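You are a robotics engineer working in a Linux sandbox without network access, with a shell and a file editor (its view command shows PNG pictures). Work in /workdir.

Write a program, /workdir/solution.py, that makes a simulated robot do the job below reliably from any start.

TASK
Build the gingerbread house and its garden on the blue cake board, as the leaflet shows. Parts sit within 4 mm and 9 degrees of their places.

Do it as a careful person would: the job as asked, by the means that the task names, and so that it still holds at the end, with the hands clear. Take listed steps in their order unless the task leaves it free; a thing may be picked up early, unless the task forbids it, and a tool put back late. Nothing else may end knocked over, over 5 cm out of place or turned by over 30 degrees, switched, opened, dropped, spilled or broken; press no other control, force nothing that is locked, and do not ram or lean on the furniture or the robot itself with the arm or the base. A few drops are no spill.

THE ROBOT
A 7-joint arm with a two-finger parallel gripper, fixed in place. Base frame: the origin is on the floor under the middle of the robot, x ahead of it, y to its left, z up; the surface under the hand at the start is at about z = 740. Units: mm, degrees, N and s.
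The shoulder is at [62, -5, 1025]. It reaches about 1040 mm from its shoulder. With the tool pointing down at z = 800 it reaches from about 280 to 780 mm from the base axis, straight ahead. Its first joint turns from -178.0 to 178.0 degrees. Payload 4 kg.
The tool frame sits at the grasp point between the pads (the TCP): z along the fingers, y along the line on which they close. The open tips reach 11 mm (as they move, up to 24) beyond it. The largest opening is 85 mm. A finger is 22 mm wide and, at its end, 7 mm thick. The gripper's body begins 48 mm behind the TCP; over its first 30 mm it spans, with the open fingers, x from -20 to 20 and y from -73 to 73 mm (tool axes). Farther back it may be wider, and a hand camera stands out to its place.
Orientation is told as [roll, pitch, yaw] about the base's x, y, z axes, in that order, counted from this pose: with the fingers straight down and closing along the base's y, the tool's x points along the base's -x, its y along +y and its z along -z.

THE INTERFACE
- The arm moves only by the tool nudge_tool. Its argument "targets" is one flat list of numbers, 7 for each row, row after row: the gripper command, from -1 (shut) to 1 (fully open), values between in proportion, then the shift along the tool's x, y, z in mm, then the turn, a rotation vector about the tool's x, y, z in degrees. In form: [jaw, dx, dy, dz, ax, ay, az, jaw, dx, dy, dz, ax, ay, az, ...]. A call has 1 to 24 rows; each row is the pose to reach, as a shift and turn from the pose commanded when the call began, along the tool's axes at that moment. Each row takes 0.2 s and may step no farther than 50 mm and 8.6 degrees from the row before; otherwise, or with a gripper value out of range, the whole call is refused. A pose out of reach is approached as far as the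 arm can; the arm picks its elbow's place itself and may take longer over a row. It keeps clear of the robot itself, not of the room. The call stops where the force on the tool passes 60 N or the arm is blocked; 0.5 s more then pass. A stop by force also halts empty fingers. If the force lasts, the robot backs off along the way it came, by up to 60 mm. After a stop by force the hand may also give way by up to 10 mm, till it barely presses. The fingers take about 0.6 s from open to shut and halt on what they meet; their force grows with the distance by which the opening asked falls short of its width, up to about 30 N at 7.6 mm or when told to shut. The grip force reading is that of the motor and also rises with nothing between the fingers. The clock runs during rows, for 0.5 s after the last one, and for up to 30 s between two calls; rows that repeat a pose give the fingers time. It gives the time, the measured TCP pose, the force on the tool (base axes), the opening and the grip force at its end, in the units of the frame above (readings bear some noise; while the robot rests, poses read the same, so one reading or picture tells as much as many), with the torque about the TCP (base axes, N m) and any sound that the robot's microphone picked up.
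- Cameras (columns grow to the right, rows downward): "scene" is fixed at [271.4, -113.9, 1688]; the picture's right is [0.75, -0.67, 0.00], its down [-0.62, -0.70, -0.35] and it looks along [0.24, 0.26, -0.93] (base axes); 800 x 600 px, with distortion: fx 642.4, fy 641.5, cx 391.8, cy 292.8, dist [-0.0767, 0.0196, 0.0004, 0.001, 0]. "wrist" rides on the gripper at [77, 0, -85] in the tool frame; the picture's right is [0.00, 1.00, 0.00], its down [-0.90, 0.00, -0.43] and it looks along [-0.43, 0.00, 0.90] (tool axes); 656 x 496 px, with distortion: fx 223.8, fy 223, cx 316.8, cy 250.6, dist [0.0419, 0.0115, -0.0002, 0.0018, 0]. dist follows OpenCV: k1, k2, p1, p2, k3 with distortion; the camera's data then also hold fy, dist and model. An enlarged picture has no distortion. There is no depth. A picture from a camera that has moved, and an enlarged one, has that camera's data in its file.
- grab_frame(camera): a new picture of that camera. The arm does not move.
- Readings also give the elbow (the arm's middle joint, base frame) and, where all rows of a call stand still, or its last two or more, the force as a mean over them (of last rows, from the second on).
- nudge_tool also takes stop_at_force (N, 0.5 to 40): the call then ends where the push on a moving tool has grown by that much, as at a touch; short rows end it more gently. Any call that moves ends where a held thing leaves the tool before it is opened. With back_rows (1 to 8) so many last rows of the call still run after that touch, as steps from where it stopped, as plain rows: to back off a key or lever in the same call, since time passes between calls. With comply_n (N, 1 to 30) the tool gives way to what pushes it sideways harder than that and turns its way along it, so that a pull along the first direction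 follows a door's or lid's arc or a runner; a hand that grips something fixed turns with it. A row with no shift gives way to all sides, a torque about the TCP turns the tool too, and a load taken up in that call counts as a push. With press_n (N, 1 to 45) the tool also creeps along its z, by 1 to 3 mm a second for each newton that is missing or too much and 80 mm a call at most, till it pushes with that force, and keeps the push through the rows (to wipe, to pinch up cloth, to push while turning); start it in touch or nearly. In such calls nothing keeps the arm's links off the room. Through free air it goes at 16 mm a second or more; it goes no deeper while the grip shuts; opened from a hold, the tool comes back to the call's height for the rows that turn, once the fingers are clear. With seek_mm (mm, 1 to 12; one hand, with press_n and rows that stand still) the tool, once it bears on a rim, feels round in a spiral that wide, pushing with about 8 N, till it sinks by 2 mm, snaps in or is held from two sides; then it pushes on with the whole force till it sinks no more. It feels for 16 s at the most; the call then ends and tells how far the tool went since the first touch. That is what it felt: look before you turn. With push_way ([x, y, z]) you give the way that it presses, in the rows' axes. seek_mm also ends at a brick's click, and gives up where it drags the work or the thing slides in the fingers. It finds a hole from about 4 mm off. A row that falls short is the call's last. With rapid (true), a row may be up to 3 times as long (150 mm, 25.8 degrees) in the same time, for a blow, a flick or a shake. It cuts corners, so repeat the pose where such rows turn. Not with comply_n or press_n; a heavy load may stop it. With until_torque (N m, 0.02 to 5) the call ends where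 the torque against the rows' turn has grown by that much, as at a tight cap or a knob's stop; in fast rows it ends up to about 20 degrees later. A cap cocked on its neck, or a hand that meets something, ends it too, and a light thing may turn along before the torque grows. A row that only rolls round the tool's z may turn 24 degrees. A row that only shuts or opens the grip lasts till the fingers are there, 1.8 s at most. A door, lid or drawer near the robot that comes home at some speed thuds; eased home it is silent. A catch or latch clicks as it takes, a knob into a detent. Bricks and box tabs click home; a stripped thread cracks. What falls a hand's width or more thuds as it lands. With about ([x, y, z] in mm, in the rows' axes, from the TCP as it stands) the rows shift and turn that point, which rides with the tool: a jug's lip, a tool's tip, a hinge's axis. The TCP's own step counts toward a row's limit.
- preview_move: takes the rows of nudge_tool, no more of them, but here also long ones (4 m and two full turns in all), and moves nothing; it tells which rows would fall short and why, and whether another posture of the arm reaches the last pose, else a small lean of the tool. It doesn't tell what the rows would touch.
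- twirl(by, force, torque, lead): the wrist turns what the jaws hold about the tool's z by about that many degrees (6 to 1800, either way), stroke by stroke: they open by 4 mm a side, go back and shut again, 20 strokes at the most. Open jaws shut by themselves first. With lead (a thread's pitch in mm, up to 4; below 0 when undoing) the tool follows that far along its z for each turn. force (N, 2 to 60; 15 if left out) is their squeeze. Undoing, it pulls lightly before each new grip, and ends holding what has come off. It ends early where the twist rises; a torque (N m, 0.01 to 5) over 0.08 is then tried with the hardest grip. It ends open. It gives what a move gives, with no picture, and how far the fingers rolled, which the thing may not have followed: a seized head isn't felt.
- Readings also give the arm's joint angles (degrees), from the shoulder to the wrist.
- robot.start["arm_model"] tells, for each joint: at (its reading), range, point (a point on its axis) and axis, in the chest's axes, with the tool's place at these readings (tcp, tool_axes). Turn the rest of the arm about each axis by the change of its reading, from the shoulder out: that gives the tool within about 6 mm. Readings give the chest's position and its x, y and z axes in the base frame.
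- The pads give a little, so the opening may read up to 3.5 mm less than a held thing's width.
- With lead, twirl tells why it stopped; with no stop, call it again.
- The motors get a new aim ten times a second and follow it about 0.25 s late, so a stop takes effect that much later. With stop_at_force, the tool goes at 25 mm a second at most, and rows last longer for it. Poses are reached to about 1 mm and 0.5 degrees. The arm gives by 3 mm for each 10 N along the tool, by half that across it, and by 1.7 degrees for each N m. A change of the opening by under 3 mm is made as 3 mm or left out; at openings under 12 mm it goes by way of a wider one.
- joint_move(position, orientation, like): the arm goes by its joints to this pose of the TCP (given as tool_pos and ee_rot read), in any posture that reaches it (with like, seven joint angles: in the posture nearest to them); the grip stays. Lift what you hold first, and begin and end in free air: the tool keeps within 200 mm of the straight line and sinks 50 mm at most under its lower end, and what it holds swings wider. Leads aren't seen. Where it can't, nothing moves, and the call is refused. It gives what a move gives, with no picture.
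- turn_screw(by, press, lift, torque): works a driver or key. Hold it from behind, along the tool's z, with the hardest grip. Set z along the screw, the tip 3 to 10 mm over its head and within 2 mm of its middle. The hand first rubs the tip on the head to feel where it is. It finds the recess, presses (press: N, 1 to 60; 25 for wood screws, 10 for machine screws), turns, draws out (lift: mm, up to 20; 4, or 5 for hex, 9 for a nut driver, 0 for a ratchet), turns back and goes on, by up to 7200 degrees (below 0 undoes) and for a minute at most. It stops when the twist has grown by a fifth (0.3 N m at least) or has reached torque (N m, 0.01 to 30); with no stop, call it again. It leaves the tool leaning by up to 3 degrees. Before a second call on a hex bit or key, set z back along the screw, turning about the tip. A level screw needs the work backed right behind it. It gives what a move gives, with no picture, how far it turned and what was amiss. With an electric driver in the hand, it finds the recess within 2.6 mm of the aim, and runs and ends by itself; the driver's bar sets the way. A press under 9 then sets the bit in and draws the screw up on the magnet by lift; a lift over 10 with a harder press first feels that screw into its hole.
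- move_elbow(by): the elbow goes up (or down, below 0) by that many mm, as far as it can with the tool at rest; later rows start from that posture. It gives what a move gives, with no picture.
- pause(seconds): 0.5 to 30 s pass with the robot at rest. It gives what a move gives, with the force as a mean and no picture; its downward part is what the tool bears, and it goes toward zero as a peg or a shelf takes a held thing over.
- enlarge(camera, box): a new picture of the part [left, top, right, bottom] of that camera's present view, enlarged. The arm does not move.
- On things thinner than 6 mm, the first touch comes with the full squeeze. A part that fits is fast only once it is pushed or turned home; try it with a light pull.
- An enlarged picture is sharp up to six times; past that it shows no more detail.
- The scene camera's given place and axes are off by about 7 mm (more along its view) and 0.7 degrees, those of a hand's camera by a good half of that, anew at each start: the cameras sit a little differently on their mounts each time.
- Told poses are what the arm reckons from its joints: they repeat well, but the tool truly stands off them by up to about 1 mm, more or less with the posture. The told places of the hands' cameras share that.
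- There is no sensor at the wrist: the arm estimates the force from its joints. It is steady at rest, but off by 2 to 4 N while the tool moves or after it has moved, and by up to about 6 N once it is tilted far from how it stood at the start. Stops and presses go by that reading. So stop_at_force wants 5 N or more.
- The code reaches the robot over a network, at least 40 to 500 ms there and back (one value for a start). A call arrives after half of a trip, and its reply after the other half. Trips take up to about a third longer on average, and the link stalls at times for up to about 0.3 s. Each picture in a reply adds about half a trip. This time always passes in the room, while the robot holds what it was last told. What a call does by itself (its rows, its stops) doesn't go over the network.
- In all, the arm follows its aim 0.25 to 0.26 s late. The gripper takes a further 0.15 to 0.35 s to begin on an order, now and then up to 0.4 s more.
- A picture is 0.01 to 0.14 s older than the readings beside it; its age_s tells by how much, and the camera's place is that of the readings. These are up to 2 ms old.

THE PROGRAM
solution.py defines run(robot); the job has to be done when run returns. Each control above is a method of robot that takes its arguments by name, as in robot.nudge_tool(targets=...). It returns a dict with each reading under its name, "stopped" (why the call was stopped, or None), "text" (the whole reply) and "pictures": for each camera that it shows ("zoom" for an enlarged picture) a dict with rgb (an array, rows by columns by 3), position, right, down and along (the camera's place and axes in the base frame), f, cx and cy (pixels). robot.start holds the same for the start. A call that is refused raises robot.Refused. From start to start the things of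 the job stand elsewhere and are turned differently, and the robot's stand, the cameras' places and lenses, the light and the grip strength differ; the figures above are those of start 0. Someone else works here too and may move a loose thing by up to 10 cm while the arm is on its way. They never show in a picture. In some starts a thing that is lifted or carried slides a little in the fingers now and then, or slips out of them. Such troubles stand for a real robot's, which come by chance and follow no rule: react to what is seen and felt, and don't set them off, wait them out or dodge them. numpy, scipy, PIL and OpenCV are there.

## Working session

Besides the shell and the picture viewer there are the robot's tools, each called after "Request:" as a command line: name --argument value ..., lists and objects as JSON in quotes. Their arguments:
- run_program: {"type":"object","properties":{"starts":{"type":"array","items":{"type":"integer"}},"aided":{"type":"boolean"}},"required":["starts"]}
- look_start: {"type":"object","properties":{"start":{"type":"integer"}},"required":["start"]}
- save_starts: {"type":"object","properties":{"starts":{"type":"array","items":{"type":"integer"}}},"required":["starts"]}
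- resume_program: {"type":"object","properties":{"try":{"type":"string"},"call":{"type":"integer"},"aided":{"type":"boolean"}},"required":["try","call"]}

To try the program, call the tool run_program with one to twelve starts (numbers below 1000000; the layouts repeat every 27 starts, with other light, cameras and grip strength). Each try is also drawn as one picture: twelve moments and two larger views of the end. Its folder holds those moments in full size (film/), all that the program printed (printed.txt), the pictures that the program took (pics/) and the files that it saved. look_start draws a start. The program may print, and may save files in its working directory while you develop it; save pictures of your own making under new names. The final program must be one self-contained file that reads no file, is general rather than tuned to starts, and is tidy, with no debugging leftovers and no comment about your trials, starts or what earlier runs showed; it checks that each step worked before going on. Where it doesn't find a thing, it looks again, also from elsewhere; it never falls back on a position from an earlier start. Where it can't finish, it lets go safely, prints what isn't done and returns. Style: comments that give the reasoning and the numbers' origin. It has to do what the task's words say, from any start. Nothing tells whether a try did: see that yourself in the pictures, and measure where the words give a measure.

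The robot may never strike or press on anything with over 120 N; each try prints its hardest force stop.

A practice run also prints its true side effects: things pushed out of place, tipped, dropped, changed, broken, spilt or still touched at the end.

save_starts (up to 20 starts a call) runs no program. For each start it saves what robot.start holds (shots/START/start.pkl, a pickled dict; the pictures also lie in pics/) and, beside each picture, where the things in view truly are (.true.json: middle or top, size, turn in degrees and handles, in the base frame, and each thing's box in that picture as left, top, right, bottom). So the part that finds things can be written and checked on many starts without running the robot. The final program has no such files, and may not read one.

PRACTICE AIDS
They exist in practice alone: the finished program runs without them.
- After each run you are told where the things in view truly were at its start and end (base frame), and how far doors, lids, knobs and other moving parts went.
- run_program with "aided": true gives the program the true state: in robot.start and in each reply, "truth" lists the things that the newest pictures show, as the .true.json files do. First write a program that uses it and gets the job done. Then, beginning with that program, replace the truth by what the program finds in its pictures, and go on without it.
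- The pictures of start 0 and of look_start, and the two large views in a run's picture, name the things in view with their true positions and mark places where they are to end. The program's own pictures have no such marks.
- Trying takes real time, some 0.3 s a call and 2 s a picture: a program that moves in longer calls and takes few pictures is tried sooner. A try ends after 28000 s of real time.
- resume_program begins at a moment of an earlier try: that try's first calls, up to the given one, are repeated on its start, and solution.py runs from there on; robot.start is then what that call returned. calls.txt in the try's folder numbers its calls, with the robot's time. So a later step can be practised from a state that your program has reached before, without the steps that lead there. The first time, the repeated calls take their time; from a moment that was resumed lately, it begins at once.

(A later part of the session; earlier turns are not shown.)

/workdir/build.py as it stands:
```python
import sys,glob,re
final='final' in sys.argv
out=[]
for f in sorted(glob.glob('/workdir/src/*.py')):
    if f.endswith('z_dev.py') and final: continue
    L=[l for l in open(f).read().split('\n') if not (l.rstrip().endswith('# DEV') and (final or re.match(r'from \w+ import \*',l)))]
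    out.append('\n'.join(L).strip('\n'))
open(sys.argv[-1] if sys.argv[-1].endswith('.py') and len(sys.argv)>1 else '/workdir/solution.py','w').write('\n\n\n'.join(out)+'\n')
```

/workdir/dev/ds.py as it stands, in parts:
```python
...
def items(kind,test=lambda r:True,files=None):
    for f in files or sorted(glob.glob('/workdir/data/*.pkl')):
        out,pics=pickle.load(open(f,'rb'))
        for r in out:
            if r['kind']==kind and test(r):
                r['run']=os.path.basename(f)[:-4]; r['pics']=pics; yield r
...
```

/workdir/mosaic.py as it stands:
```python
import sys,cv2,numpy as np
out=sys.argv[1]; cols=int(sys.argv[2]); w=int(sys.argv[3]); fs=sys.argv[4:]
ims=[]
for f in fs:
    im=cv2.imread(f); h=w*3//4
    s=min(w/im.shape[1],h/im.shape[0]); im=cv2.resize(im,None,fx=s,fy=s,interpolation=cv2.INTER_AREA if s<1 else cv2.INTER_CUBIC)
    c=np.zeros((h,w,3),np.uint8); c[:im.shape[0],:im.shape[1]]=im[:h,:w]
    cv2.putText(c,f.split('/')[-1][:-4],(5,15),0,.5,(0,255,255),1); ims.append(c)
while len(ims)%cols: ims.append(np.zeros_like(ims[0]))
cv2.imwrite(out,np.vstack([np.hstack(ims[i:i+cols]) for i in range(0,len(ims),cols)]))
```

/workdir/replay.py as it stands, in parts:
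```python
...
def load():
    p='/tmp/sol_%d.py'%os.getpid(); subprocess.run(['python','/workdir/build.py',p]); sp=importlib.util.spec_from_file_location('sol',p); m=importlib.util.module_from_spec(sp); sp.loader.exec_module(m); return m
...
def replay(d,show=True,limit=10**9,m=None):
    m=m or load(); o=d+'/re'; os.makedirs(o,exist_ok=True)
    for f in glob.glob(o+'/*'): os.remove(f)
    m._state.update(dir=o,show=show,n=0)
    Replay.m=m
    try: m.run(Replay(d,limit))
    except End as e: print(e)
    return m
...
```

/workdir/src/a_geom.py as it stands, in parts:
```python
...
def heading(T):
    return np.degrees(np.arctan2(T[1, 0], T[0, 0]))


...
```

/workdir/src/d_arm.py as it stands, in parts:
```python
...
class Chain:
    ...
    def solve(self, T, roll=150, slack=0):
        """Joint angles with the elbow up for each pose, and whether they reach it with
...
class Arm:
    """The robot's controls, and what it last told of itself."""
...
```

Request:
run_program --starts '[78,101,98,55,62]' --aided true

```text
start 78: the program ran to its end; ended at 732 s after 304 calls; force stops 0; side effects: none; picture: runs/035_start78/film.png
truly, at the start (base frame, mm): blue cake board middle [253.0, 566.0, 754.0], turned -128.0 degrees; gingerbread window gable middle [138.0, 774.0, 803.0], turned -43.0 degrees; gingerbread door gable middle [168.0, 807.0, 803.0], turned -43.0 degrees; gingerbread side piece middle [-15.0, 609.0, 781.0], turned -43.0 degrees; gingerbread side piece middle [16.0, 642.0, 781.0], turned -43.0 degrees; gingerbread roof piece middle [386.0, 361.0, 762.0], turned 45.0 degrees; gingerbread roof piece middle [451.0, 426.0, 762.0], turned 45.0 degrees; gingerbread chimney middle [506.0, 481.0, 768.0], turned -45.0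 degrees; forked tree half middle [77.0, 708.0, 783.0], turned -43.0 degrees; pointed tree half middle [107.0, 741.0, 793.0], turned -43.0 degrees; gingerbread figure middle [46.0, 675.0, 783.0], turned -43.0 degrees; red lollipop middle [465.0, 555.0, 748.0], turned -58.0 degrees; yellow lollipop middle [436.0, 524.0, 752.0], turned -147.0 degrees; gingerbread fence middle [312.0, 286.0, 766.0], turned -45.0 degrees; gingerbread fence middle [341.0, 316.0, 766.0], turned -45.0 degrees; slotted holder middle [77.0, 708.0, 749.0], turned -43.0 degrees
truly, at the end (base frame, mm): blue cake board middle [253.0, 566.0, 754.0], turned -128.0 degrees; gingerbread window gable middle [324.0, 509.0, 807.0], turned -128.0 degrees; gingerbread door gable middle [264.0, 558.0, 807.0], turned -128.0 degrees; gingerbread side piece middle [320.0, 568.0, 785.0], turned -38.0 degrees; gingerbread side piece middle [267.0, 499.0, 785.0], turned -38.0 degrees; gingerbread roof piece middle [318.0, 563.0, 847.0], turned 51.0 degrees; gingerbread roof piece middle [271.0, 504.0, 847.0], turned 51.0 degrees; gingerbread chimney middle [295.0, 533.0, 876.0], turned -129.0 degrees; forked tree half middle [283.0, 655.0, 787.0], turned -129.0 degrees; pointed tree half middle [282.0, 655.0, 797.0], turned -39.0 degrees; gingerbread figure middle [178.0, 519.0, 787.0], turned -128.0 degrees; red lollipop middle [225.0, 619.0, 788.0], turned 112.0 degrees; yellow lollipop middle [190.0, 582.0, 788.0], turned 148.0 degrees; gingerbread fence middle [221.0, 684.0, 770.0], turned -128.0 degrees; gingerbread fence middle [132.0, 571.0, 770.0], turned -129.0 degrees; peg block middle [431.0, 177.0, 760.0], turned -45.0 degrees
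All parts are in their places.

start 101: the program ran to its end; ended at 635 s after 305 calls; force stops 0; side effects: none; picture: runs/035_start101/film.png
truly, at the start (base frame, mm): blue cake board middle [588.0, 310.0, 754.0], turned -93.0 degrees; gingerbread window gable middle [580.0, 548.0, 803.0], turned -87.0 degrees; gingerbread door gable middle [624.0, 551.0, 803.0], turned -87.0 degrees; gingerbread side piece middle [355.0, 536.0, 781.0], turned -87.0 degrees; gingerbread side piece middle [400.0, 539.0, 781.0], turned -87.0 degrees; gingerbread roof piece middle [478.0, 82.0, 762.0], turned 0.0 degrees; gingerbread roof piece middle [570.0, 82.0, 762.0], turned 0.0 degrees; gingerbread chimney middle [705.0, 79.0, 756.0], turned -11.0 degrees; forked tree half middle [490.0, 543.0, 783.0], turned -87.0 degrees; pointed tree half middle [535.0, 546.0, 793.0], turned -87.0 degrees; gingerbread figure middle [445.0, 541.0, 783.0], turned -87.0 degrees; red lollipop middle [376.0, 143.0, 757.0], turned -68.0 degrees; yellow lollipop middle [649.0, 127.0, 784.0], turned -90.0 degrees; gingerbread fence middle [373.0, 82.0, 766.0], turned -90.0 degrees; gingerbread fence middle [415.0, 82.0, 766.0], turned -90.0 degrees; slotted holder middle [490.0, 543.0, 749.0], turned -87.0 degrees
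truly, at the end (base frame, mm): blue cake board middle [588.0, 310.0, 754.0], turned -93.0 degrees; gingerbread window gable middle [679.0, 305.0, 807.0], turned -93.0 degrees; gingerbread door gable middle [601.0, 309.0, 807.0], turned -93.0 degrees; gingerbread side piece middle [643.0, 351.0, 785.0], turned 177.0 degrees; gingerbread side piece middle [639.0, 263.0, 785.0], turned 177.0 degrees; gingerbread roof piece middle [643.0, 344.0, 847.0], turned 87.0 degrees; gingerbread roof piece middle [639.0, 269.0, 847.0], turned 87.0 degrees; gingerbread chimney middle [640.0, 307.0, 875.0], turned -93.0 degrees; forked tree half middle [560.0, 398.0, 787.0], turned -93.0 degrees; pointed tree half middle [561.0, 398.0, 797.0], turned 177.0 degrees; gingerbread figure middle [554.0, 229.0, 787.0], turned -93.0 degrees; red lollipop middle [529.0, 336.0, 788.0], turned 155.0 degrees; yellow lollipop middle [529.0, 289.0, 788.0], turned -77.0 degrees; gingerbread fence middle [494.0, 387.0, 770.0], turned -93.0 degrees; gingerbread fence middle [487.0, 244.0, 770.0], turned -93.0 degrees; flat holder middle [513.0, 82.0, 752.0], turned -90.0 degrees
All parts are in their places.

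start 98: the program ran to its end; ended at 754 s after 367 calls; force stops 0; side effects: none; picture: runs/035_start98/film.png
truly, at the start (base frame, mm): blue cake board middle [238.0, 464.0, 754.0], turned 38.0 degrees; gingerbread window gable middle [160.0, 700.0, 803.0], turned -47.0 degrees; gingerbread door gable middle [193.0, 731.0, 803.0], turned -47.0 degrees; gingerbread side piece middle [-4.0, 546.0, 781.0], turned -47.0 degrees; gingerbread side piece middle [28.0, 577.0, 781.0], turned -47.0 degrees; gingerbread roof piece middle [386.0, 290.0, 762.0], turned 45.0 degrees; gingerbread roof piece middle [451.0, 355.0, 762.0], turned 45.0 degrees; gingerbread chimney middle [551.0, 424.0, 758.0], turned -45.0 degrees; forked tree half middle [94.0, 638.0, 783.0], turned -47.0 degrees; pointed tree half middle [127.0, 669.0, 793.0], turned -47.0 degrees; gingerbread figure middle [61.0, 608.0, 783.0], turned -47.0 degrees; red lollipop middle [508.0, 463.0, 752.0], turned 143.0 degrees; yellow lollipop middle [486.0, 411.0, 760.0], turned 119.0 degrees; gingerbread fence middle [312.0, 216.0, 766.0], turned -45.0 degrees; gingerbread fence middle [341.0, 245.0, 766.0], turned -45.0 degrees; flat holder middle [411.0, 315.0, 752.0], turned -45.0 degrees
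truly, at the end (base frame, mm): blue cake board middle [238.0, 464.0, 754.0], turned 38.0 degrees; gingerbread window gable middle [182.0, 536.0, 807.0], turned -142.0 degrees; gingerbread door gable middle [230.0, 474.0, 807.0], turned -142.0 degrees; gingerbread roof piece middle [177.0, 482.0, 847.0], turned 37.0 degrees; gingerbread roof piece middle [235.0, 528.0, 847.0], turned 38.0 degrees; gingerbread chimney middle [206.0, 505.0, 875.0], turned 37.0 degrees; forked tree half middle [188.0, 385.0, 787.0], turned -142.0 degrees; pointed tree half middle [188.0, 386.0, 797.0], turned -52.0 degrees; gingerbread figure middle [321.0, 490.0, 787.0], turned -142.0 degrees; red lollipop middle [258.0, 404.0, 788.0], turned -105.0 degrees; yellow lollipop middle [292.0, 432.0, 788.0], turned -141.0 degrees; gingerbread fence middle [241.0, 342.0, 770.0], turned 38.0 degrees; gingerbread fence middle [355.0, 430.0, 770.0], turned 38.0 degrees; flat holder middle [410.0, 314.0, 752.0], turned -45.0 degrees; peg block middle [431.0, 106.0, 760.0], turned -45.0 degrees; folded t-shirt middle [577.0, 219.0, 771.0], turned -44.0 degrees
looking again: the arm fell short of its aim
yellow lollipop: it has missed its socket
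All parts are in their places.

start 55: the program ran to its end; ended at 635 s after 287 calls; force stops 0; side effects: none; picture: runs/035_start55/film.png
truly, at the start (base frame, mm): blue cake board middle [206.0, 498.0, 754.0], turned 50.0 degrees; gingerbread window gable middle [149.0, 746.0, 803.0], turned -46.0 degrees; gingerbread door gable middle [182.0, 777.0, 803.0], turned -46.0 degrees; gingerbread side piece middle [-13.0, 590.0, 781.0], turned -46.0 degrees; gingerbread side piece middle [19.0, 621.0, 781.0], turned -46.0 degrees; gingerbread roof piece middle [351.0, 325.0, 762.0], turned 45.0 degrees; gingerbread roof piece middle [416.0, 390.0, 762.0], turned 45.0 degrees; gingerbread chimney middle [471.0, 446.0, 768.0], turned -45.0 degrees; forked tree half middle [84.0, 683.0, 783.0], turned -46.0 degrees; pointed tree half middle [117.0, 715.0, 793.0], turned -46.0 degrees; gingerbread figure middle [52.0, 652.0, 783.0], turned -46.0 degrees; red lollipop middle [504.0, 411.0, 784.0], turned -45.0 degrees; yellow lollipop middle [443.0, 514.0, 753.0], turned 25.0 degrees; gingerbread fence middle [276.0, 251.0, 766.0], turned -45.0 degrees; gingerbread fence middle [306.0, 281.0, 766.0], turned -45.0 degrees; dolly peg middle [-107.0, 672.0, 747.0], turned -40.0 degrees
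truly, at the end (base frame, mm): blue cake board middle [206.0, 498.0, 754.0], turned 50.0 degrees; gingerbread window gable middle [137.0, 557.0, 807.0], turned -130.0 degrees; gingerbread door gable middle [196.0, 506.0, 807.0], turned -130.0 degrees; gingerbread side piece middle [138.0, 498.0, 785.0], turned -41.0 degrees; gingerbread side piece middle [195.0, 565.0, 785.0], turned -40.0 degrees; gingerbread roof piece middle [142.0, 503.0, 847.0], turned 50.0 degrees; gingerbread roof piece middle [191.0, 559.0, 847.0], turned 50.0 degrees; gingerbread chimney middle [167.0, 531.0, 876.0], turned -130.0 degrees; forked tree half middle [174.0, 409.0, 787.0], turned -130.0 degrees; pointed tree half middle [174.0, 409.0, 797.0], turned -40.0 degrees; gingerbread figure middle [282.0, 540.0, 787.0], turned -130.0 degrees; red lollipop middle [235.0, 442.0, 788.0], turned -25.0 degrees; yellow lollipop middle [266.0, 479.0, 788.0], turned -175.0 degrees; gingerbread fence middle [235.0, 379.0, 770.0], turned -130.0 degrees; gingerbread fence middle [328.0, 489.0, 770.0], turned -130.0 degrees
right roof: it isn't where it was
All parts are in their places.

start 62: the program ran to its end; ended at 634 s after 292 calls; force stops 0; side effects: none; picture: runs/035_start62/film.png
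truly, at the start (base frame, mm): blue cake board middle [532.0, 267.0, 754.0], turned -92.0 degrees; gingerbread window gable middle [603.0, 488.0, 803.0], turned -90.0 degrees; gingerbread door gable middle [648.0, 488.0, 803.0], turned -90.0 degrees; gingerbread side piece middle [378.0, 488.0, 781.0], turned -90.0 degrees; gingerbread side piece middle [423.0, 488.0, 781.0], turned -90.0 degrees; gingerbread roof piece middle [478.0, 32.0, 762.0], turned 0.0 degrees; gingerbread roof piece middle [570.0, 32.0, 762.0], turned 0.0 degrees; gingerbread chimney middle [648.0, 32.0, 768.0], turned -90.0 degrees; forked tree half middle [513.0, 488.0, 783.0], turned -90.0 degrees; pointed tree half middle [558.0, 488.0, 793.0], turned -90.0 degrees; gingerbread figure middle [468.0, 488.0, 783.0], turned -90.0 degrees; red lollipop middle [647.0, -15.0, 784.0], turned -90.0 degrees; yellow lollipop middle [640.0, 128.0, 747.0], turned -80.0 degrees; gingerbread fence middle [373.0, 32.0, 766.0], turned -90.0 degrees; gingerbread fence middle [415.0, 32.0, 766.0], turned -90.0 degrees; dolly peg middle [400.0, 601.0, 747.0], turned -85.0 degrees
truly, at the end (base frame, mm): blue cake board middle [532.0, 267.0, 754.0], turned -92.0 degrees; gingerbread window gable middle [623.0, 262.0, 807.0], turned -93.0 degrees; gingerbread door gable middle [545.0, 265.0, 807.0], turned -92.0 degrees; gingerbread side piece middle [586.0, 308.0, 785.0], turned 177.0 degrees; gingerbread side piece middle [582.0, 220.0, 785.0], turned 178.0 degrees; gingerbread roof piece middle [586.0, 301.0, 847.0], turned 88.0 degrees; gingerbread roof piece middle [582.0, 226.0, 847.0], turned 88.0 degrees; gingerbread chimney middle [584.0, 263.0, 875.0], turned -92.0 degrees; forked tree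 half middle [504.0, 355.0, 787.0], turned -92.0 degrees; pointed tree half middle [504.0, 354.0, 797.0], turned 178.0 degrees; gingerbread figure middle [498.0, 186.0, 787.0], turned -92.0 degrees; red lollipop middle [475.0, 296.0, 788.0], turned -62.0 degrees; yellow lollipop middle [471.0, 244.0, 788.0], turned -157.0 degrees; gingerbread fence middle [437.0, 342.0, 770.0], turned -93.0 degrees; gingerbread fence middle [431.0, 199.0, 770.0], turned -93.0 degrees; flat holder middle [513.0, 32.0, 752.0], turned -90.0 degrees
All parts are in their places.
```

```bash
cd /workdir; python dev/sum.py runs/035_* | cut -c1-200; cat dev/sum.py
```

```text
== runs/035_start101 plans 16 end [635/104]
   298 plan chimney 12.13 flat holder w 22 tilts 21.10 20.00
   319 chimney: hold q1.00/0.97 s0.61 n58 [ true-est [-1.6  0.7  0.8] tilt 92/90 yaw 44.0
   432 plan red lollipop 12.21 flat holder w 21.71 tilts 2.32 0.92
== runs/035_start55 plans 15 end [635/95]
   268 SETBACK right roof it isn't where it was
== runs/035_start62 plans 15 end [634/100]
   138 door gable: hold q1.00/1.00 s0.68 n83 [ true-est [2.8 1.  0.4] tilt 0/0 yaw -93.0/87
   430 plan yellow lollipop 14.41 flat holder w 22.60 tilts 0.54 0.92
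   481 plan yellow lollipop 7.28 board w 22.60 tilts 25.23 55.00
== runs/035_start78 plans 15 end [731/117]
   413 plan red lollipop 15.52 board w 20.20 tilts 36.91 55.00
   484 plan red lollipop 15.52 board w 20.20 tilts 37.02 55.00
   584 yellow lollipop: hold q0.83/0.67 s0.39 n56 [ true-est [-0.7  1.3  1.3] tilt 0/6 yaw 147.0/
== runs/035_start98 plans 17 end [754/135]
   23 SETBACK survey the arm fell short of its aim
   406 plan red lollipop 15.15 flat holder w 21.71 tilts 6.49 24.23
   503 plan yellow lollipop 12.62 flat holder w 22.60 tilts 0.38 0.92
   568 yellow lollipop: hold q0.76/0.50 s0.38 n57 [ true-est [-2.7  2.   0.1] tilt 2/5 yaw -140.0
   572 yellow lollipop: hold q0.89/0.76 s0.37 n57 [ true-est [-0.8  2.6 -0. ] tilt 1/5 yaw -140.0
   575 SETBACK yellow lollipop it has missed its socket
"""one line a try, with what was out of the ordinary"""
import sys,re,json,numpy as np
for d in sys.argv[1:]:
    L=[l.rstrip() for l in open(d+'/log.txt') if '   arm' not in l or 'stopp' in l]; out=[]; part=None; n=0
    for l in L:
        t=l[1:l.index('/')]; s=l[l.index(']')+2:]
        if s.startswith('plan'):
            part=re.match(r'plan ([a-z ]+) ',s)[1]; n+=1; c=float(s[len(part)+6:].split()[0])
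            if c>7 or 'holder' in s: out.append(t+' '+s)
        elif s.startswith('left ') and s[5].isdigit():
            a=s.split(); 
            if float(a[1])>2.6 or float(a[2])>(6.5 if 'lolli' in part else 2.5): out.append(t+' '+part+': '+s)
        elif s.startswith('hold '):
            m=re.search(r'true-est \[(.*?)\] tilt (\d+)/(\d+)',s); q=float(s[6:10])
            if m:
                e=np.array(m[1].split(),float)
                if np.abs(e).max()>2.4 or abs(int(m[2])-int(m[3]))>1+('lolli' in part) or q<0.6: out.append(t+' '+part+': '+s[:27]+' '+s[s.index('true-est'):][:45])
            elif q<0.6: out.append(t+' '+part+': '+s[:27])
        elif s.startswith(('SETBACK','slid','   arm')): out.append(t+' '+s[:150])
    print('==',d,'plans',n,'end',L[-1].split()[0]); print('\n'.join('   '+o for o in out[:int(__import__('os').environ.get('N',14))]))
```

Request:
run_program --starts '[63,64,66,67,69]' --aided true

```text
start 63: the program ran to its end; ended at 612 s after 274 calls; force stops 0; side effects: none; picture: runs/036_start63/film.png
truly, at the start (base frame, mm): blue cake board middle [319.0, 552.0, 754.0], turned -43.0 degrees; gingerbread window gable middle [171.0, 718.0, 803.0], turned -49.0 degrees; gingerbread door gable middle [205.0, 748.0, 803.0], turned -49.0 degrees; gingerbread side piece middle [2.0, 570.0, 781.0], turned -49.0 degrees; gingerbread side piece middle [36.0, 600.0, 781.0], turned -49.0 degrees; gingerbread roof piece middle [421.0, 325.0, 762.0], turned 45.0 degrees; gingerbread roof piece middle [486.0, 390.0, 762.0], turned 45.0 degrees; gingerbread chimney middle [542.0, 446.0, 768.0], turned -45.0 degrees; forked tree half middle [104.0, 659.0, 783.0], turned -49.0 degrees; pointed tree half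 middle [137.0, 689.0, 793.0], turned -49.0 degrees; gingerbread figure middle [70.0, 629.0, 783.0], turned -49.0 degrees; red lollipop middle [574.0, 411.0, 784.0], turned -45.0 degrees; yellow lollipop middle [486.0, 483.0, 753.0], turned 5.0 degrees; gingerbread fence middle [347.0, 251.0, 766.0], turned -45.0 degrees; gingerbread fence middle [377.0, 281.0, 766.0], turned -45.0 degrees; dolly peg middle [-36.0, 672.0, 747.0], turned -40.0 degrees
truly, at the end (base frame, mm): blue cake board middle [319.0, 552.0, 754.0], turned -43.0 degrees; gingerbread window gable middle [382.0, 618.0, 807.0], turned -43.0 degrees; gingerbread door gable middle [328.0, 561.0, 807.0], turned -43.0 degrees; gingerbread side piece middle [323.0, 620.0, 785.0], turned -133.0 degrees; gingerbread roof piece middle [328.0, 615.0, 847.0], turned 137.0 degrees; gingerbread roof piece middle [383.0, 564.0, 847.0], turned 137.0 degrees; gingerbread chimney middle [355.0, 589.0, 875.0], turned 137.0 degrees; forked tree half middle [234.0, 588.0, 787.0], turned -43.0 degrees; pointed tree half middle [234.0, 588.0, 797.0], turned -133.0 degrees; gingerbread figure middle [360.0, 473.0, 787.0], turned -42.0 degrees; red lollipop middle [264.0, 526.0, 788.0], turned -13.0 degrees; yellow lollipop middle [298.0, 493.0, 788.0], turned -166.0 degrees; gingerbread fence middle [200.0, 529.0, 770.0], turned 137.0 degrees; gingerbread fence middle [306.0, 430.0, 770.0], turned 137.0 degrees; slotted holder middle [104.0, 659.0, 749.0], turned -49.0 degrees; dolly peg middle [-36.0, 672.0, 747.0], turned -40.0 degrees
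All parts are in their places.

start 64: the program ran to its end; ended at 623 s after 292 calls; force stops 0; side effects: none; picture: runs/036_start64/film.png
truly, at the start (base frame, mm): blue cake board middle [334.0, 502.0, 754.0], turned -44.0 degrees; gingerbread window gable middle [223.0, 701.0, 803.0], turned -45.0 degrees; gingerbread door gable middle [254.0, 733.0, 803.0], turned -45.0 degrees; gingerbread side piece middle [64.0, 542.0, 781.0], turned -45.0 degrees; gingerbread side piece middle [95.0, 573.0, 781.0], turned -45.0 degrees; gingerbread roof piece middle [457.0, 290.0, 762.0], turned 45.0 degrees; gingerbread roof piece middle [522.0, 355.0, 762.0], turned 45.0 degrees; gingerbread chimney middle [595.0, 472.0, 751.0], turned 118.0 degrees; forked tree half middle [159.0, 637.0, 783.0], turned -45.0 degrees; pointed tree half middle [191.0, 669.0, 793.0], turned -45.0 degrees; gingerbread figure middle [127.0, 605.0, 783.0], turned -45.0 degrees; red lollipop middle [610.0, 376.0, 784.0], turned -45.0 degrees; yellow lollipop middle [521.0, 439.0, 755.0], turned 42.0 degrees; gingerbread fence middle [383.0, 216.0, 766.0], turned -45.0 degrees; gingerbread fence middle [412.0, 245.0, 766.0], turned -45.0 degrees; slotted holder middle [159.0, 637.0, 749.0], turned -45.0 degrees
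truly, at the end (base frame, mm): blue cake board middle [334.0, 502.0, 754.0], turned -44.0 degrees; gingerbread window gable middle [398.0, 567.0, 807.0], turned -44.0 degrees; gingerbread door gable middle [344.0, 511.0, 807.0], turned -44.0 degrees; gingerbread side piece middle [340.0, 571.0, 785.0], turned -134.0 degrees; gingerbread roof piece middle [345.0, 566.0, 847.0], turned 136.0 degrees; gingerbread roof piece middle [397.0, 513.0, 847.0], turned 136.0 degrees; gingerbread chimney middle [371.0, 539.0, 875.0], turned 136.0 degrees; forked tree half middle [249.0, 540.0, 787.0], turned -44.0 degrees; pointed tree half middle [249.0, 541.0, 797.0], turned -135.0 degrees; gingerbread figure middle [373.0, 423.0, 787.0], turned -44.0 degrees; red lollipop middle [274.0, 476.0, 788.0], turned -14.0 degrees; yellow lollipop middle [311.0, 443.0, 788.0], turned -179.0 degrees; gingerbread fence middle [215.0, 482.0, 770.0], turned 136.0 degrees; gingerbread fence middle [317.0, 382.0, 770.0], turned 136.0 degrees; dolly peg middle [-1.0, 637.0, 747.0], turned -40.0 degrees; slotted holder middle [159.0, 637.0, 749.0], turned -45.0 degrees
All parts are in their places.

start 66: the program ran to its end; ended at 633 s after 259 calls; force stops 0; side effects: none; picture: runs/036_start66/film.png
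truly, at the start (base frame, mm): blue cake board middle [421.0, 309.0, 754.0], turned 179.0 degrees; gingerbread window gable middle [583.0, 540.0, 803.0], turned -84.0 degrees; gingerbread door gable middle [627.0, 545.0, 803.0], turned -84.0 degrees; gingerbread side piece middle [359.0, 516.0, 781.0], turned -84.0 degrees; gingerbread side piece middle [404.0, 521.0, 781.0], turned -84.0 degrees; gingerbread roof piece middle [428.0, 82.0, 762.0], turned 0.0 degrees; gingerbread roof piece middle [520.0, 82.0, 762.0], turned 0.0 degrees; gingerbread chimney middle [644.0, 89.0, 763.0], turned -55.0 degrees; forked tree half middle [493.0, 531.0, 783.0], turned -84.0 degrees; pointed tree half middle [538.0, 535.0, 793.0], turned -84.0 degrees; gingerbread figure middle [448.0, 526.0, 783.0], turned -84.0 degrees; red lollipop middle [597.0, 34.0, 784.0], turned -90.0 degrees; yellow lollipop middle [599.0, 127.0, 784.0], turned -90.0 degrees; gingerbread fence middle [323.0, 82.0, 766.0], turned -90.0 degrees; gingerbread fence middle [365.0, 82.0, 766.0], turned -90.0 degrees; folded t-shirt middle [513.0, -103.0, 771.0], turned -89.0 degrees
truly, at the end (base frame, mm): blue cake board middle [421.0, 309.0, 754.0], turned 179.0 degrees; gingerbread window gable middle [420.0, 219.0, 807.0], turned 179.0 degrees; gingerbread door gable middle [422.0, 297.0, 807.0], turned 179.0 degrees; gingerbread roof piece middle [458.0, 258.0, 847.0], turned -1.0 degrees; gingerbread roof piece middle [384.0, 259.0, 847.0], turned -1.0 degrees; gingerbread chimney middle [421.0, 258.0, 875.0], turned -1.0 degrees; forked tree half middle [509.0, 340.0, 787.0], turned 180.0 degrees; pointed tree half middle [509.0, 340.0, 797.0], turned -90.0 degrees; gingerbread figure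 middle [339.0, 340.0, 787.0], turned 179.0 degrees; red lollipop middle [446.0, 368.0, 788.0], turned -46.0 degrees; yellow lollipop middle [398.0, 368.0, 788.0], turned -60.0 degrees; gingerbread fence middle [495.0, 407.0, 770.0], turned 179.0 degrees; gingerbread fence middle [351.0, 409.0, 770.0], turned 179.0 degrees; flat holder middle [463.0, 82.0, 752.0], turned -90.0 degrees; peg block middle [330.0, -80.0, 760.0], turned -90.0 degrees; folded t-shirt middle [513.0, -103.0, 771.0], turned -89.0 degrees
All parts are in their places.

start 67: the program ran to its end; ended at 702 s after 298 calls; force stops 0; side effects: none; picture: runs/036_start67/film.png
truly, at the start (base frame, mm): blue cake board middle [475.0, 269.0, 754.0], turned 7.0 degrees; gingerbread window gable middle [583.0, 500.0, 803.0], turned -89.0 degrees; gingerbread door gable middle [628.0, 501.0, 803.0], turned -89.0 degrees; gingerbread side piece middle [358.0, 497.0, 781.0], turned -89.0 degrees; gingerbread side piece middle [403.0, 497.0, 781.0], turned -89.0 degrees; gingerbread roof piece middle [478.0, 32.0, 762.0], turned 0.0 degrees; gingerbread roof piece middle [570.0, 32.0, 762.0], turned 0.0 degrees; gingerbread chimney middle [648.0, 32.0, 768.0], turned -90.0 degrees; forked tree half middle [493.0, 499.0, 783.0], turned -89.0 degrees; pointed tree half middle [538.0, 500.0, 793.0], turned -89.0 degrees; gingerbread figure middle [448.0, 498.0, 783.0], turned -89.0 degrees; red lollipop middle [687.0, 106.0, 748.0], turned 37.0 degrees; yellow lollipop middle [650.0, 77.0, 784.0], turned -90.0 degrees; gingerbread fence middle [373.0, 32.0, 766.0], turned -90.0 degrees; gingerbread fence middle [415.0, 32.0, 766.0], turned -90.0 degrees; flat holder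 middle [513.0, 32.0, 752.0], turned -90.0 degrees
truly, at the end (base frame, mm): blue cake board middle [475.0, 269.0, 754.0], turned 7.0 degrees; gingerbread window gable middle [463.0, 360.0, 807.0], turned -173.0 degrees; gingerbread door gable middle [472.0, 282.0, 807.0], turned -173.0 degrees; gingerbread roof piece middle [431.0, 317.0, 847.0], turned 7.0 degrees; gingerbread roof piece middle [505.0, 326.0, 847.0], turned 7.0 degrees; gingerbread chimney middle [468.0, 322.0, 875.0], turned -173.0 degrees; forked tree half middle [390.0, 227.0, 787.0], turned -173.0 degrees; pointed tree half middle [390.0, 227.0, 797.0], turned -83.0 degrees; gingerbread figure middle [559.0, 250.0, 787.0], turned -173.0 degrees; red lollipop middle [461.0, 209.0, 788.0], turned -152.0 degrees; yellow lollipop middle [508.0, 216.0, 788.0], turned -128.0 degrees; gingerbread fence middle [414.0, 163.0, 770.0], turned -173.0 degrees; gingerbread fence middle [558.0, 181.0, 770.0], turned -173.0 degrees; flat holder middle [513.0, 32.0, 752.0], turned -90.0 degrees; peg block middle [380.0, -130.0, 760.0], turned -90.0 degrees; folded t-shirt middle [563.0, -153.0, 771.0], turned -89.0 degrees
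red lollipop: the arm was stopped: stopped in row 1: the held thing left the tool; the commanded pose is now the measured one
All parts are in their places.

start 69: the program ran to its end; ended at 11 s after 8 calls; force stops 0; side effects: none; picture: runs/036_start69/film.png
truly, at the start (base frame, mm): blue cake board middle [293.0, 524.0, 754.0], turned -43.0 degrees; gingerbread window gable middle [168.0, 729.0, 803.0], turned -46.0 degrees; gingerbread door gable middle [200.0, 760.0, 803.0], turned -46.0 degrees; gingerbread side piece middle [7.0, 571.0, 781.0], turned -46.0 degrees; gingerbread side piece middle [39.0, 603.0, 781.0], turned -46.0 degrees; gingerbread roof piece middle [386.0, 290.0, 762.0], turned 45.0 degrees; gingerbread roof piece middle [451.0, 355.0, 762.0], turned 45.0 degrees; gingerbread chimney middle [506.0, 410.0, 768.0], turned -45.0 degrees; forked tree half middle [104.0, 666.0, 783.0], turned -46.0 degrees; pointed tree half middle [136.0, 697.0, 793.0], turned -46.0 degrees; gingerbread figure middle [71.0, 634.0, 783.0], turned -46.0 degrees; red lollipop middle [539.0, 376.0, 784.0], turned -45.0 degrees; yellow lollipop middle [498.0, 476.0, 752.0], turned 116.0 degrees; gingerbread fence middle [312.0, 216.0, 766.0], turned -45.0 degrees; gingerbread fence middle [341.0, 245.0, 766.0], turned -45.0 degrees; dolly peg middle [-72.0, 637.0, 747.0], turned -40.0 degrees
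truly, at the end (base frame, mm): blue cake board middle [293.0, 524.0, 754.0], turned -43.0 degrees; gingerbread window gable middle [168.0, 729.0, 803.0], turned -46.0 degrees; gingerbread door gable middle [200.0, 760.0, 803.0], turned -46.0 degrees; gingerbread side piece middle [7.0, 571.0, 781.0], turned -46.0 degrees; gingerbread side piece middle [39.0, 603.0, 781.0], turned -46.0 degrees; gingerbread roof piece middle [386.0, 290.0, 762.0], turned 45.0 degrees; gingerbread roof piece middle [451.0, 355.0, 762.0], turned 45.0 degrees; gingerbread chimney middle [506.0, 410.0, 768.0], turned -45.0 degrees; forked tree half middle [104.0, 666.0, 783.0], turned -46.0 degrees; pointed tree half middle [136.0, 697.0, 793.0], turned -46.0 degrees; gingerbread figure middle [71.0, 634.0, 783.0], turned -46.0 degrees; red lollipop middle [539.0, 376.0, 784.0], turned -45.0 degrees; yellow lollipop middle [498.0, 476.0, 752.0], turned 116.0 degrees; gingerbread fence middle [312.0, 216.0, 766.0], turned -45.0 degrees; gingerbread fence middle [341.0, 245.0, 766.0], turned -45.0 degrees
looking again: the arm was stopped: stopped in row 1: the arm was blocked (arm near the robot's body); the commanded pose is now the measured one
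looking again: the arm was stopped: stopped in row 2: the arm was blocked (arm near the robot's body); the commanded pose is now the measured one
Stopped: the arm was stopped: stopped in row 2: the arm was blocked (arm near the robot's body); the commanded pose is now the measured one. Not in place: window gable, door gable, left side piece, right side piece, left roof, right roof, chimney, forked tree half, pointed tree half, red lollipop, yellow lollipop, figure, left fence, right fence.
```

```bash
cd /workdir; python dev/sum.py runs/036_start6[3467] | cut -c1-200; cut -c1-220 runs/036_start69/log.txt; cut -c1-260 runs/036_start69/calls.txt; awk -F'[[/]' '$2<=26' runs/035_start98/log.txt | cut -c1-200
```

```text
== runs/036_start63 plans 14 end [612/77]
   466 yellow lollipop: hold q0.85/0.71 s0.47 n55 [ true-est [-2.5 -1.7  0.1] tilt 3/1 yaw -166.0
   470 yellow lollipop: hold q0.91/0.79 s0.60 n51 [ true-est [-2.8 -0.9 -0.2] tilt 1/1 yaw -166.0
== runs/036_start64 plans 15 end [623/93]
   278 plan chimney 16.83 flat holder w 32 tilts 20.19 20.00
   300 chimney: hold q0.94/0.87 s0.64 n61 [ true-est [-0.3  1.   1.2] tilt 91/89 yaw -180
   302 chimney: hold q0.92/0.82 s0.63 n60 [ true-est [-0.4  0.4  0.7] tilt 92/90 yaw -180
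   317 plan chimney 7.42 board w 32 tilts 33.61 55.00
== runs/036_start66 plans 14 end [632/77]

== runs/036_start67 plans 15 end [701/97]
   427 plan red lollipop 13.62 board w 21.65 tilts 43.69 45.00
   463    arm [702.1, 80.2, 783.4] [-0.6, -43.7, 97.3] o20.9 g1.9 F[1.3, 0.3, -0.7] q[-12, 72, -2, 45, -39, 81, -59] stopped in row 1: the held thing left th
   463 SETBACK red lollipop the arm was stopped: stopped in row 1: the held thing left the tool; the commanded pose is now the measured one
   490 red lollipop: hold q0.83/0.32 s0.37 n40 [ true-est [ 0.9  0.9 -1.1] tilt 81/78 yaw -131
   504 red lollipop: left 3.59 5.79 TRUE [  58.7 -201.2  -30.6] tilt 80
[0/0]    arm [-114.0, 445.3, 1007.7] [0.0, 0.0, 0.0] o85.1 g0.1 F[0.0, 0.0, 0.0] q[94, 28, -27, 81, 13, 75, 58]   None
[2/1]    arm [-113.9, 445.3, 1007.7] [0.0, 0.0, 0.0] o85.1 g0.2 F[0.0, 0.1, 0.0] q[94, 28, -27, 81, 13, 75, 58]   [-0.1  0.   0.   0.   0.   0. ]
[4/1]    arm [-113.8, 444.8, 1100.1] [0.0, 0.0, 0.0] o85.1 g0.1 F[0.5, 0.2, 0.3] q[93, 26, -32, 67, 14, 91, 58]   [-0.1 -0.5 -0.1  0.   0.   0. ]
[4/1]    arm [-113.7, 444.9, 1099.9] [0.0, 0.0, 0.0] o85.1 g0.0 F[0.4, -0.2, -0.1] q[93, 26, -32, 67, 14, 91, 58] stopped in row 1: the arm was blocked (arm near the robot's body); the commanded pose is now the measured 
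[4/1] SETBACK survey the arm was stopped: stopped in row 1: the arm was blocked (arm near the robot's body); the commanded pose is now the measured one
[6/1]    arm [-113.7, 444.9, 1099.8] [0.0, 0.0, 0.0] o85.1 g0.2 F[0.5, -0.2, -0.2] q[93, 26, -32, 67, 14, 91, 58]   [0.  0.  0.1 0.  0.  0. ]
[6/1]    arm [-113.7, 444.9, 1099.9] [0.0, 0.0, 0.0] o85.1 g0.0 F[0.5, -0.2, 0.7] q[93, 26, -32, 67, 14, 91, 58] stopped in row 2: the arm was blocked (arm near the robot's body); the commanded pose is now the measured o
[6/1] SETBACK survey the arm was stopped: stopped in row 2: the arm was blocked (arm near the robot's body); the commanded pose is now the measured one
[8/1]    arm [-113.7, 444.9, 1099.8] [0.0, 0.0, 0.0] o85.1 g0.1 F[0.4, -0.2, 0.6] q[93, 26, -32, 67, 14, 91, 58]   [0.  0.  0.1 0.  0.  0. ]
[8/1]    arm [-113.7, 444.9, 1099.9] [0.0, 0.0, 0.0] o85.1 g0.0 F[0.5, -1.2, 1.0] q[92, 26, -32, 67, 14, 91, 58] stopped in row 2: the arm was blocked (arm near the robot's body); the commanded pose is now the measured o
[8/1] SETBACK survey the arm was stopped: stopped in row 2: the arm was blocked (arm near the robot's body); the commanded pose is now the measured one
[10/1]    arm [-113.5, 445.0, 1180.2] [0.0, 0.0, 0.0] o85.1 g0.1 F[1.2, -1.4, 1.1] q[95, 28, -34, 50, 16, 106, 58]   [-0.2  0.1 -0.3  0.   0.   0. ]
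1 1.5 s nudge_tool
2 3.5 s nudge_tool
3 4.5 s nudge_tool
4 5.5 s nudge_tool
5 6.5 s nudge_tool
6 7.5 s nudge_tool
7 8.5 s nudge_tool
8 10.5 s nudge_tool
[0/0]    arm [301.4, 358.0, 1038.2] [0.0, 0.0, 0.0] o85.2 g0.1 F[0.0, 0.0, 0.0] q[54, 18, -2, 87, 1, 76, 124]   None
[2/1]    arm [301.5, 357.9, 1038.2] [0.0, 0.0, 0.0] o85.2 g0.0 F[0.0, 0.0, 0.2] q[54, 18, -2, 87, 1, 76, 124]   [-0.1 -0.1  0.   0.   0.   0. ]
[3/1]    arm [301.9, 357.0, 1100.0] [0.0, 0.0, 0.0] o85.2 g0.1 F[0.9, -0.7, -0.7] q[54, 16, -3, 77, 1, 86, 124]   [-0.4 -0.9 -0.   0.   0.   0. ]
[8/1]    arm [249.6, 300.6, 1100.3] [0.2, 20.1, -129.5] o85.2 g0.0 F[1.0, -0.8, 1.8] q[61, -8, 0, 107, 4, 61, -12]   [ 0.78 -0.28 -0.04 -0.12  0.1  -0.23]
[11/1]    arm [118.1, 371.4, 1099.8] [0.1, 20.0, -107.5] o85.2 g0.1 F[0.1, -0.4, 0.8] q[70, -5, -13, 104, 3, 61, -11]   [-0.33 -0.71  0.09 -0.02  0.   -0.23]
[15/1]    arm [-29.3, 388.4, 1099.9] [-0.1, 20.0, -85.9] o85.2 g0.1 F[-0.9, 0.9, 1.6] q[116, -2, 10, 102, 5, 60, -14]   [-0.5  -0.4  -0.08  0.05  0.    0.15]
[15/2] slab q1.00/1.00 s0.98 n667 at [238.8 465.8 754. ] ypr [37.9  0.  -0. ]
[15/3] board q0.90/0.87 s0.69 n5246 at [238.5 465.7 754. ] ypr [37.9  0.  -0. ] [-1.9   0.39 -4.78  0.2   0.11  0.22]
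[15/6] slotted holder q0.82/0.67 s0.62 n2213 at [ 94.5 640.  750. ] ypr [43.1 -0.   0. ]
[15/7] flat holder q0.73/0.68 s0.51 n1528 at [411.7 315.9 750. ] ypr [45. -0.  0.]
[23/7]    arm [161.9, 354.6, 914.6] [3.4, 22.6, -125.5] o85.2 g0.0 F[-0.8, 0.0, 0.0] q[107, 9, 24, 131, 25, 24, -52]   [-22.33 -62.47 -90.87   1.88   2.98 -13.42]
[23/7] SETBACK survey the arm fell short of its aim
[24/7]    arm [161.9, 354.6, 914.6] [3.5, 22.6, -125.4] o85.2 g0.1 F[-1.2, 0.0, 0.1] q[107, 9, 24, 131, 26, 24, -52]   [-0.73 -0.71 -0.72  0.36  0.42 -0.51]
[26/7]    arm [160.4, 352.4, 1100.5] [3.6, 23.1, -124.6] o85.2 g0.1 F[0.9, -1.6, 0.3] q[107, -7, 18, 107, 20, 63, -41]   [-2.27  0.14 -1.48  0.21  0.54 -0.7 ]
```

```bash
cd /workdir && python - <<'EOF'
import pickle,numpy as np
np.set_printoptions(suppress=True,precision=0,linewidth=200)
for n in range(27):
    s=pickle.load(open(f'shots/{n}/start.pkl','rb'))
    print(n,s['tool_pos'],s['ee_rot'],np.round(s['joint angles']),np.round(s['elbow']))
print(s['arm_model']['range'])
EOF
```

```text
0 [478.1, 258.0, 1022.6] [0.0, 0.0, 0.0] [ 22.  27. -16.  76.   7.  77. 142.] [ 239.   65. 1400.]
1 [254.9, 359.4, 1075.3] [0.0, 0.0, 0.0] [ 60.  14.  -1.  85.   0.  81. 118.] [ 114.   83. 1434.]
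2 [427.9, 168.0, 1030.4] [0.0, 0.0, 0.0] [ -3.  18. -37.  92.  11.  74. 144.] [ 187.  -14. 1426.]
3 [512.8, 179.6, 1003.1] [0.0, 0.0, 0.1] [ -1.  31. -38.  79.  19.  76. 142.] [ 274.  -11. 1387.]
4 [303.8, 372.8, 1002.7] [0.2, 0.0, -0.1] [ 54.  21.  -4.  89.   1.  70. 122.] [ 152.  117. 1418.]
5 [-76.8, 460.5, 996.5] [0.0, 0.0, 0.0] [ 95.  27. -18.  82.   8.  72.  66.] [  50.  189. 1401.]
6 [450.3, -93.2, 1040.7] [-0.1, 0.0, 0.1] [  20.   16.   43.   93.  -11.   76. -154.] [ 173.   32. 1429.]
7 [473.4, 266.7, 1007.0] [0.0, 0.0, 0.0] [ 22.  28. -18.  78.   8.  75. 140.] [ 244.   68. 1397.]
8 [456.0, -61.7, 1058.5] [0.0, -0.1, -0.1] [118. -45.  80.  91.  44.  96. 143.] [ 208. -252. 1328.]
9 [308.2, 294.5, 985.8] [0.0, 0.0, 0.0] [ 44.  14.  -6. 102.   2.  64. 128.] [ 138.   69. 1433.]
10 [-39.4, 457.9, 1044.7] [0.0, 0.0, 0.1] [ 94.  23. -12.  78.   5.  79.  74.] [  54.  163. 1413.]
11 [441.2, 276.7, 1058.9] [0.0, 0.0, -0.1] [ 27.  23. -14.  76.   5.  82. 140.] [ 209.   69. 1412.]
12 [543.3, -18.8, 999.8] [0.0, -0.1, -0.1] [  24.   30.   44.   83.  -20.   76. -160.] [ 255.   81. 1389.]
13 [452.5, -79.8, 1042.2] [0.0, 0.0, -0.1] [  14.   14.   34.   93.   -8.   75. -160.] [ 165.   20. 1432.]
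14 [454.8, 65.4, 1068.3] [0.0, 0.0, 0.0] [-34.  24. -64.  87.  21.  83. 149.] [ 190. -100. 1413.]
15 [332.3, 318.2, 1074.8] [0.0, 0.0, 0.0] [ 49.  15.  -0.  84.   0.  81. 131.] [ 135.   78. 1432.]
16 [419.8, -187.2, 1073.2] [0.0, 0.0, 0.0] [  -3.   14.   33.   87.   -8.   81. -144.] [ 164.  -11. 1432.]
17 [-95.2, 364.0, 1033.9] [0.0, 0.1, 0.0] [ 77.  19. -48.  93.  15.  75.  52.] [  97.  128. 1424.]
18 [292.5, 354.7, 1074.9] [0.0, 0.0, 0.0] [ 56.  16.  -1.  83.   0.  82. 123.] [ 128.   91. 1430.]
19 [451.9, -85.9, 1076.2] [0.0, 0.0, 0.0] [   2.   12.   19.   87.   -4.   81. -163.] [ 153.   -2. 1435.]
20 [495.7, 140.9, 996.0] [0.0, 0.0, 0.0] [-14.  31. -51.  86.  25.  74. 140.] [ 266.  -58. 1387.]
21 [160.8, 430.3, 1044.9] [-0.1, -0.1, 0.0] [ 73.  19.  -5.  84.   2.  77. 102.] [ 105.  129. 1423.]
22 [455.7, -60.4, 1077.0] [0.0, 0.0, 0.0] [119. -44.  79.  88.  43.  99. 144.] [ 208. -246. 1333.]
23 [482.2, 251.6, 1041.4] [0.0, 0.0, -0.1] [ 19.  27. -20.  74.   9.  81. 142.] [ 241.   56. 1401.]
24 [139.5, 438.2, 1007.6] [0.1, 0.0, 0.0] [ 80.  20.   0.  88.   0.  71. 100.] [  92.  144. 1419.]
25 [295.1, 352.5, 1041.7] [0.0, 0.0, -0.1] [ 55.  16.  -1.  88.   0.  76. 124.] [ 133.   95. 1428.]
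26 [421.9, 116.4, 1087.4] [-0.2, -0.2, 0.2] [-25.  16. -57.  87.  14.  84. 148.] [ 160.  -55. 1430.]
[[-175.0, 175.0], [-126.0, 126.0], [-175.0, 175.0], [2.0, 145.0], [-175.0, 175.0], [-117.0, 117.0], [-175.0, 175.0]]
```

```bash
cd /workdir && cat > /tmp/r69.py <<'EOF'
import sys; sys.path.insert(0,'/workdir')
from replay import *
m=load(); np.set_printoptions(suppress=True,precision=0,linewidth=200)
send=m.Arm.send
def s2(s,poses,**o):
    P=np.array(poses); q=s.chain.solve(P)[0]
    if len(P)>6 and not (sys.argv[1].endswith('98') and m._state['t']<14):
        print('send from',s.T[:3,3],np.degrees(s.q))
        for T,qq in list(zip(P,q))[::2]: print('   ',T[:3,3],'r %.0f'%np.hypot(*T[:2,3]),T[:3,2]*100,'hd %.0f'%m.heading(T),np.degrees(qq))
    return send(s,poses,**o)
m.Arm.send=s2
replay(sys.argv[1],False,int(sys.argv[2]),m)
EOF
python /tmp/r69.py runs/036_start69 3; python /tmp/r69.py runs/035_start98 10; python - <<'EOF'
import json
L=open('/workdir/runs/036_start69/tape.txt').readlines()
print({k:v for k,v in json.loads(L[0]).items() if k not in('pictures','truth')})
print({k:v for k,v in json.loads(L[3])[1].items() if k not in('pictures','truth')})
EOF
python mosaic.py /tmp/m.jpg 2 640 runs/036_start69/film/$(ls runs/036_start69/film | head -1) runs/036_start69/pics/000_scene.png
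```

```text
send from [-114.  445. 1100.] [ 93.  26. -32.  67.  14.  91.  58.]
    [-110.  444. 1100.] r 458 [   0.    1. -100.] hd 178 [111.  22.   0.  69.   0.  89.  67.]
    [ -99.  441. 1100.] r 452 [   1.    3. -100.] hd 172 [110.  20.   0.  71.   1.  87.  61.]
    [ -83.  438. 1100.] r 446 [   2.    6. -100.] hd 163 [109.  18.   0.  75.   2.  84.  54.]
    [ -68.  435. 1100.] r 440 [   3.    9. -100.] hd 155 [108.  16.   0.  78.   3.  81.  46.]
    [ -53.  431. 1100.] r 435 [  3.  12. -99.] hd 146 [107.  14.   0.  81.   4.  79.  38.]
    [ -38.  428. 1100.] r 430 [  4.  15. -99.] hd 138 [106.  11.   0.  84.   5.  76.  31.]
    [ -23.  425. 1100.] r 425 [  4.  19. -98.] hd 129 [104.   9.   0.  87.   5.  74.  23.]
looking again: the arm was stopped: stopped in row 1: the arm was blocked (arm near the robot's body); the commanded pose is now the measured one
limit
send from [ -29.  388. 1100.] [116.  -2.  10. 102.   5.  60. -14.]
    [ -22.  387. 1093.] r 388 [ -1.  34. -94.] hd 92 [106.  -2.   0. 104.   6.  59. -15.]
    [   1.  383. 1071.] r 383 [  5.  35. -94.] hd 87 [105.  -2.   0. 108.   9.  56. -22.]
    [  61.  372. 1012.] r 377 [ 17.  34. -93.] hd 74 [101.  -1.   0. 118.  19.  46. -39.]
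    [121. 362. 954.] r 381 [ 25.  30. -92.] hd 62 [ 93.   4.   0. 127.  28.  35. -53.]
    [182. 351. 895.] r 395 [ 28.  26. -92.] hd 51 [ 84.  12.   1. 132.  39.  23. -66.]
    [233. 342. 846.] r 414 [ 27.  23. -94.] hd 42 [ 80.  21.  11. 134.  38.  10. -66.]
    [242. 340. 837.] r 417 [ 26.  22. -94.] hd 40 [ 80.  22.  13. 133.  33.   8. -60.]
looking again: the arm fell short of its aim
send from [162. 355. 915.] [107.   9.  24. 131.  26.  24. -52.]
    [163. 355. 933.] r 390 [ 27.  27. -92.] hd 54 [ 86.   7.   0. 128.  30.  31. -56.]
    [162. 355. 989.] r 390 [ 27.  27. -92.] hd 54 [ 86.   1.   0. 122.  22.  42. -47.]
    [ 162.  355. 1063.] r 390 [ 27.  28. -92.] hd 55 [ 86.  -4.   0. 112.  18.  56. -40.]
    [ 162.  355. 1100.] r 390 [ 27.  28. -92.] hd 55 [ 86.  -5.   0. 106.  17.  63. -38.]
limit
{'stopped': None, 't': 0.0, 'tool_pos': [-114.0, 445.3, 1007.7], 'ee_rot': [0.0, 0.0, 0.0], 'force': [0.0, 0.0, 0.0], 'moment': [0.0, 0.0, 0.0], 'opening': 85.1, 'grasp_force': 0.1, 'joint angles': [93.9, 27.5, -27.4, 80.9, 12.8, 74.6, 57.9], 'elbow': [52.9, 191.9, 1398.9], 'chest position': [-0.2, -0.1, 1024.7], 'chest axes': [[1.0, 0.0002, 0.0], [-0.0002, 1.0, 0.0], [0.0, 0.0, 1.0]], 'arm_model': {'at': [93.93, 27.52, -27.44, 80.93, 12.77, 74.63, 57.93], 'range': [[-175.0, 175.0], [-126.0, 126.0], [-175.0, 175.0], [2.0, 145.0], [-175.0, 175.0], [-117.0, 117.0], [-175.0, 175.0]], 'point': [[60.0, 0.0, -128.4], [65.4, 0.4, 0.0], [65.1, 97.8, 186.6], [52.9, 191.8, 374.5], [-59.3, 359.0, 320.6], [-113.7, 445.5, 292.5], [-113.8, 445.4, 125.0]], 'axis': [[0.0, 0.0, 1.0], [-0.9976, -0.0686, 0.0], [0.0317, -0.4609, -0.8869], [-0.8574, -0.4686, 0.2129], [0.5123, -0.8169, 0.2652], [-0.8472, -0.5313, -0.0002], [-0.0002, 0.0, 1.0]], 'slides': [False, False, False, False, False, False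, False], 'tcp': [-113.8, 445.4, -17.0], 'tool_axes': [[-1.0, -0.0004, -0.0002], [-0.0004, 1.0, 0.0], [0.0002, 0.0, -1.0]]}}
{'stopped': "stopped in row 1: the arm was blocked (arm near the robot's body); the commanded pose is now the measured one", 't': 4.5, 'tool_pos': [-113.7, 444.9, 1099.9], 'ee_rot': [0.0, 0.0, 0.0], 'force': [0.4, -0.2, -0.1], 'moment': [-0.17, 0.11, 0.02], 'opening': 85.1, 'grasp_force': 0.0, 'joint angles': [92.6, 26.0, -32.3, 66.8, 13.6, 90.7, 58.1], 'elbow': [58.2, 181.9, 1404.0], "joints allow a turn about the tool's z of": [0.0, -150.0], 'chest position': [-0.2, -0.1, 1024.7], 'chest axes': [[1.0, 0.0, 0.0], [0.0, 1.0, 0.0], [0.0, 0.0, 1.0]], 'stops so far': 1, 'stopped in row 1': "the arm was blocked (arm near the robot's body); the commanded pose is now the measured one"}
```

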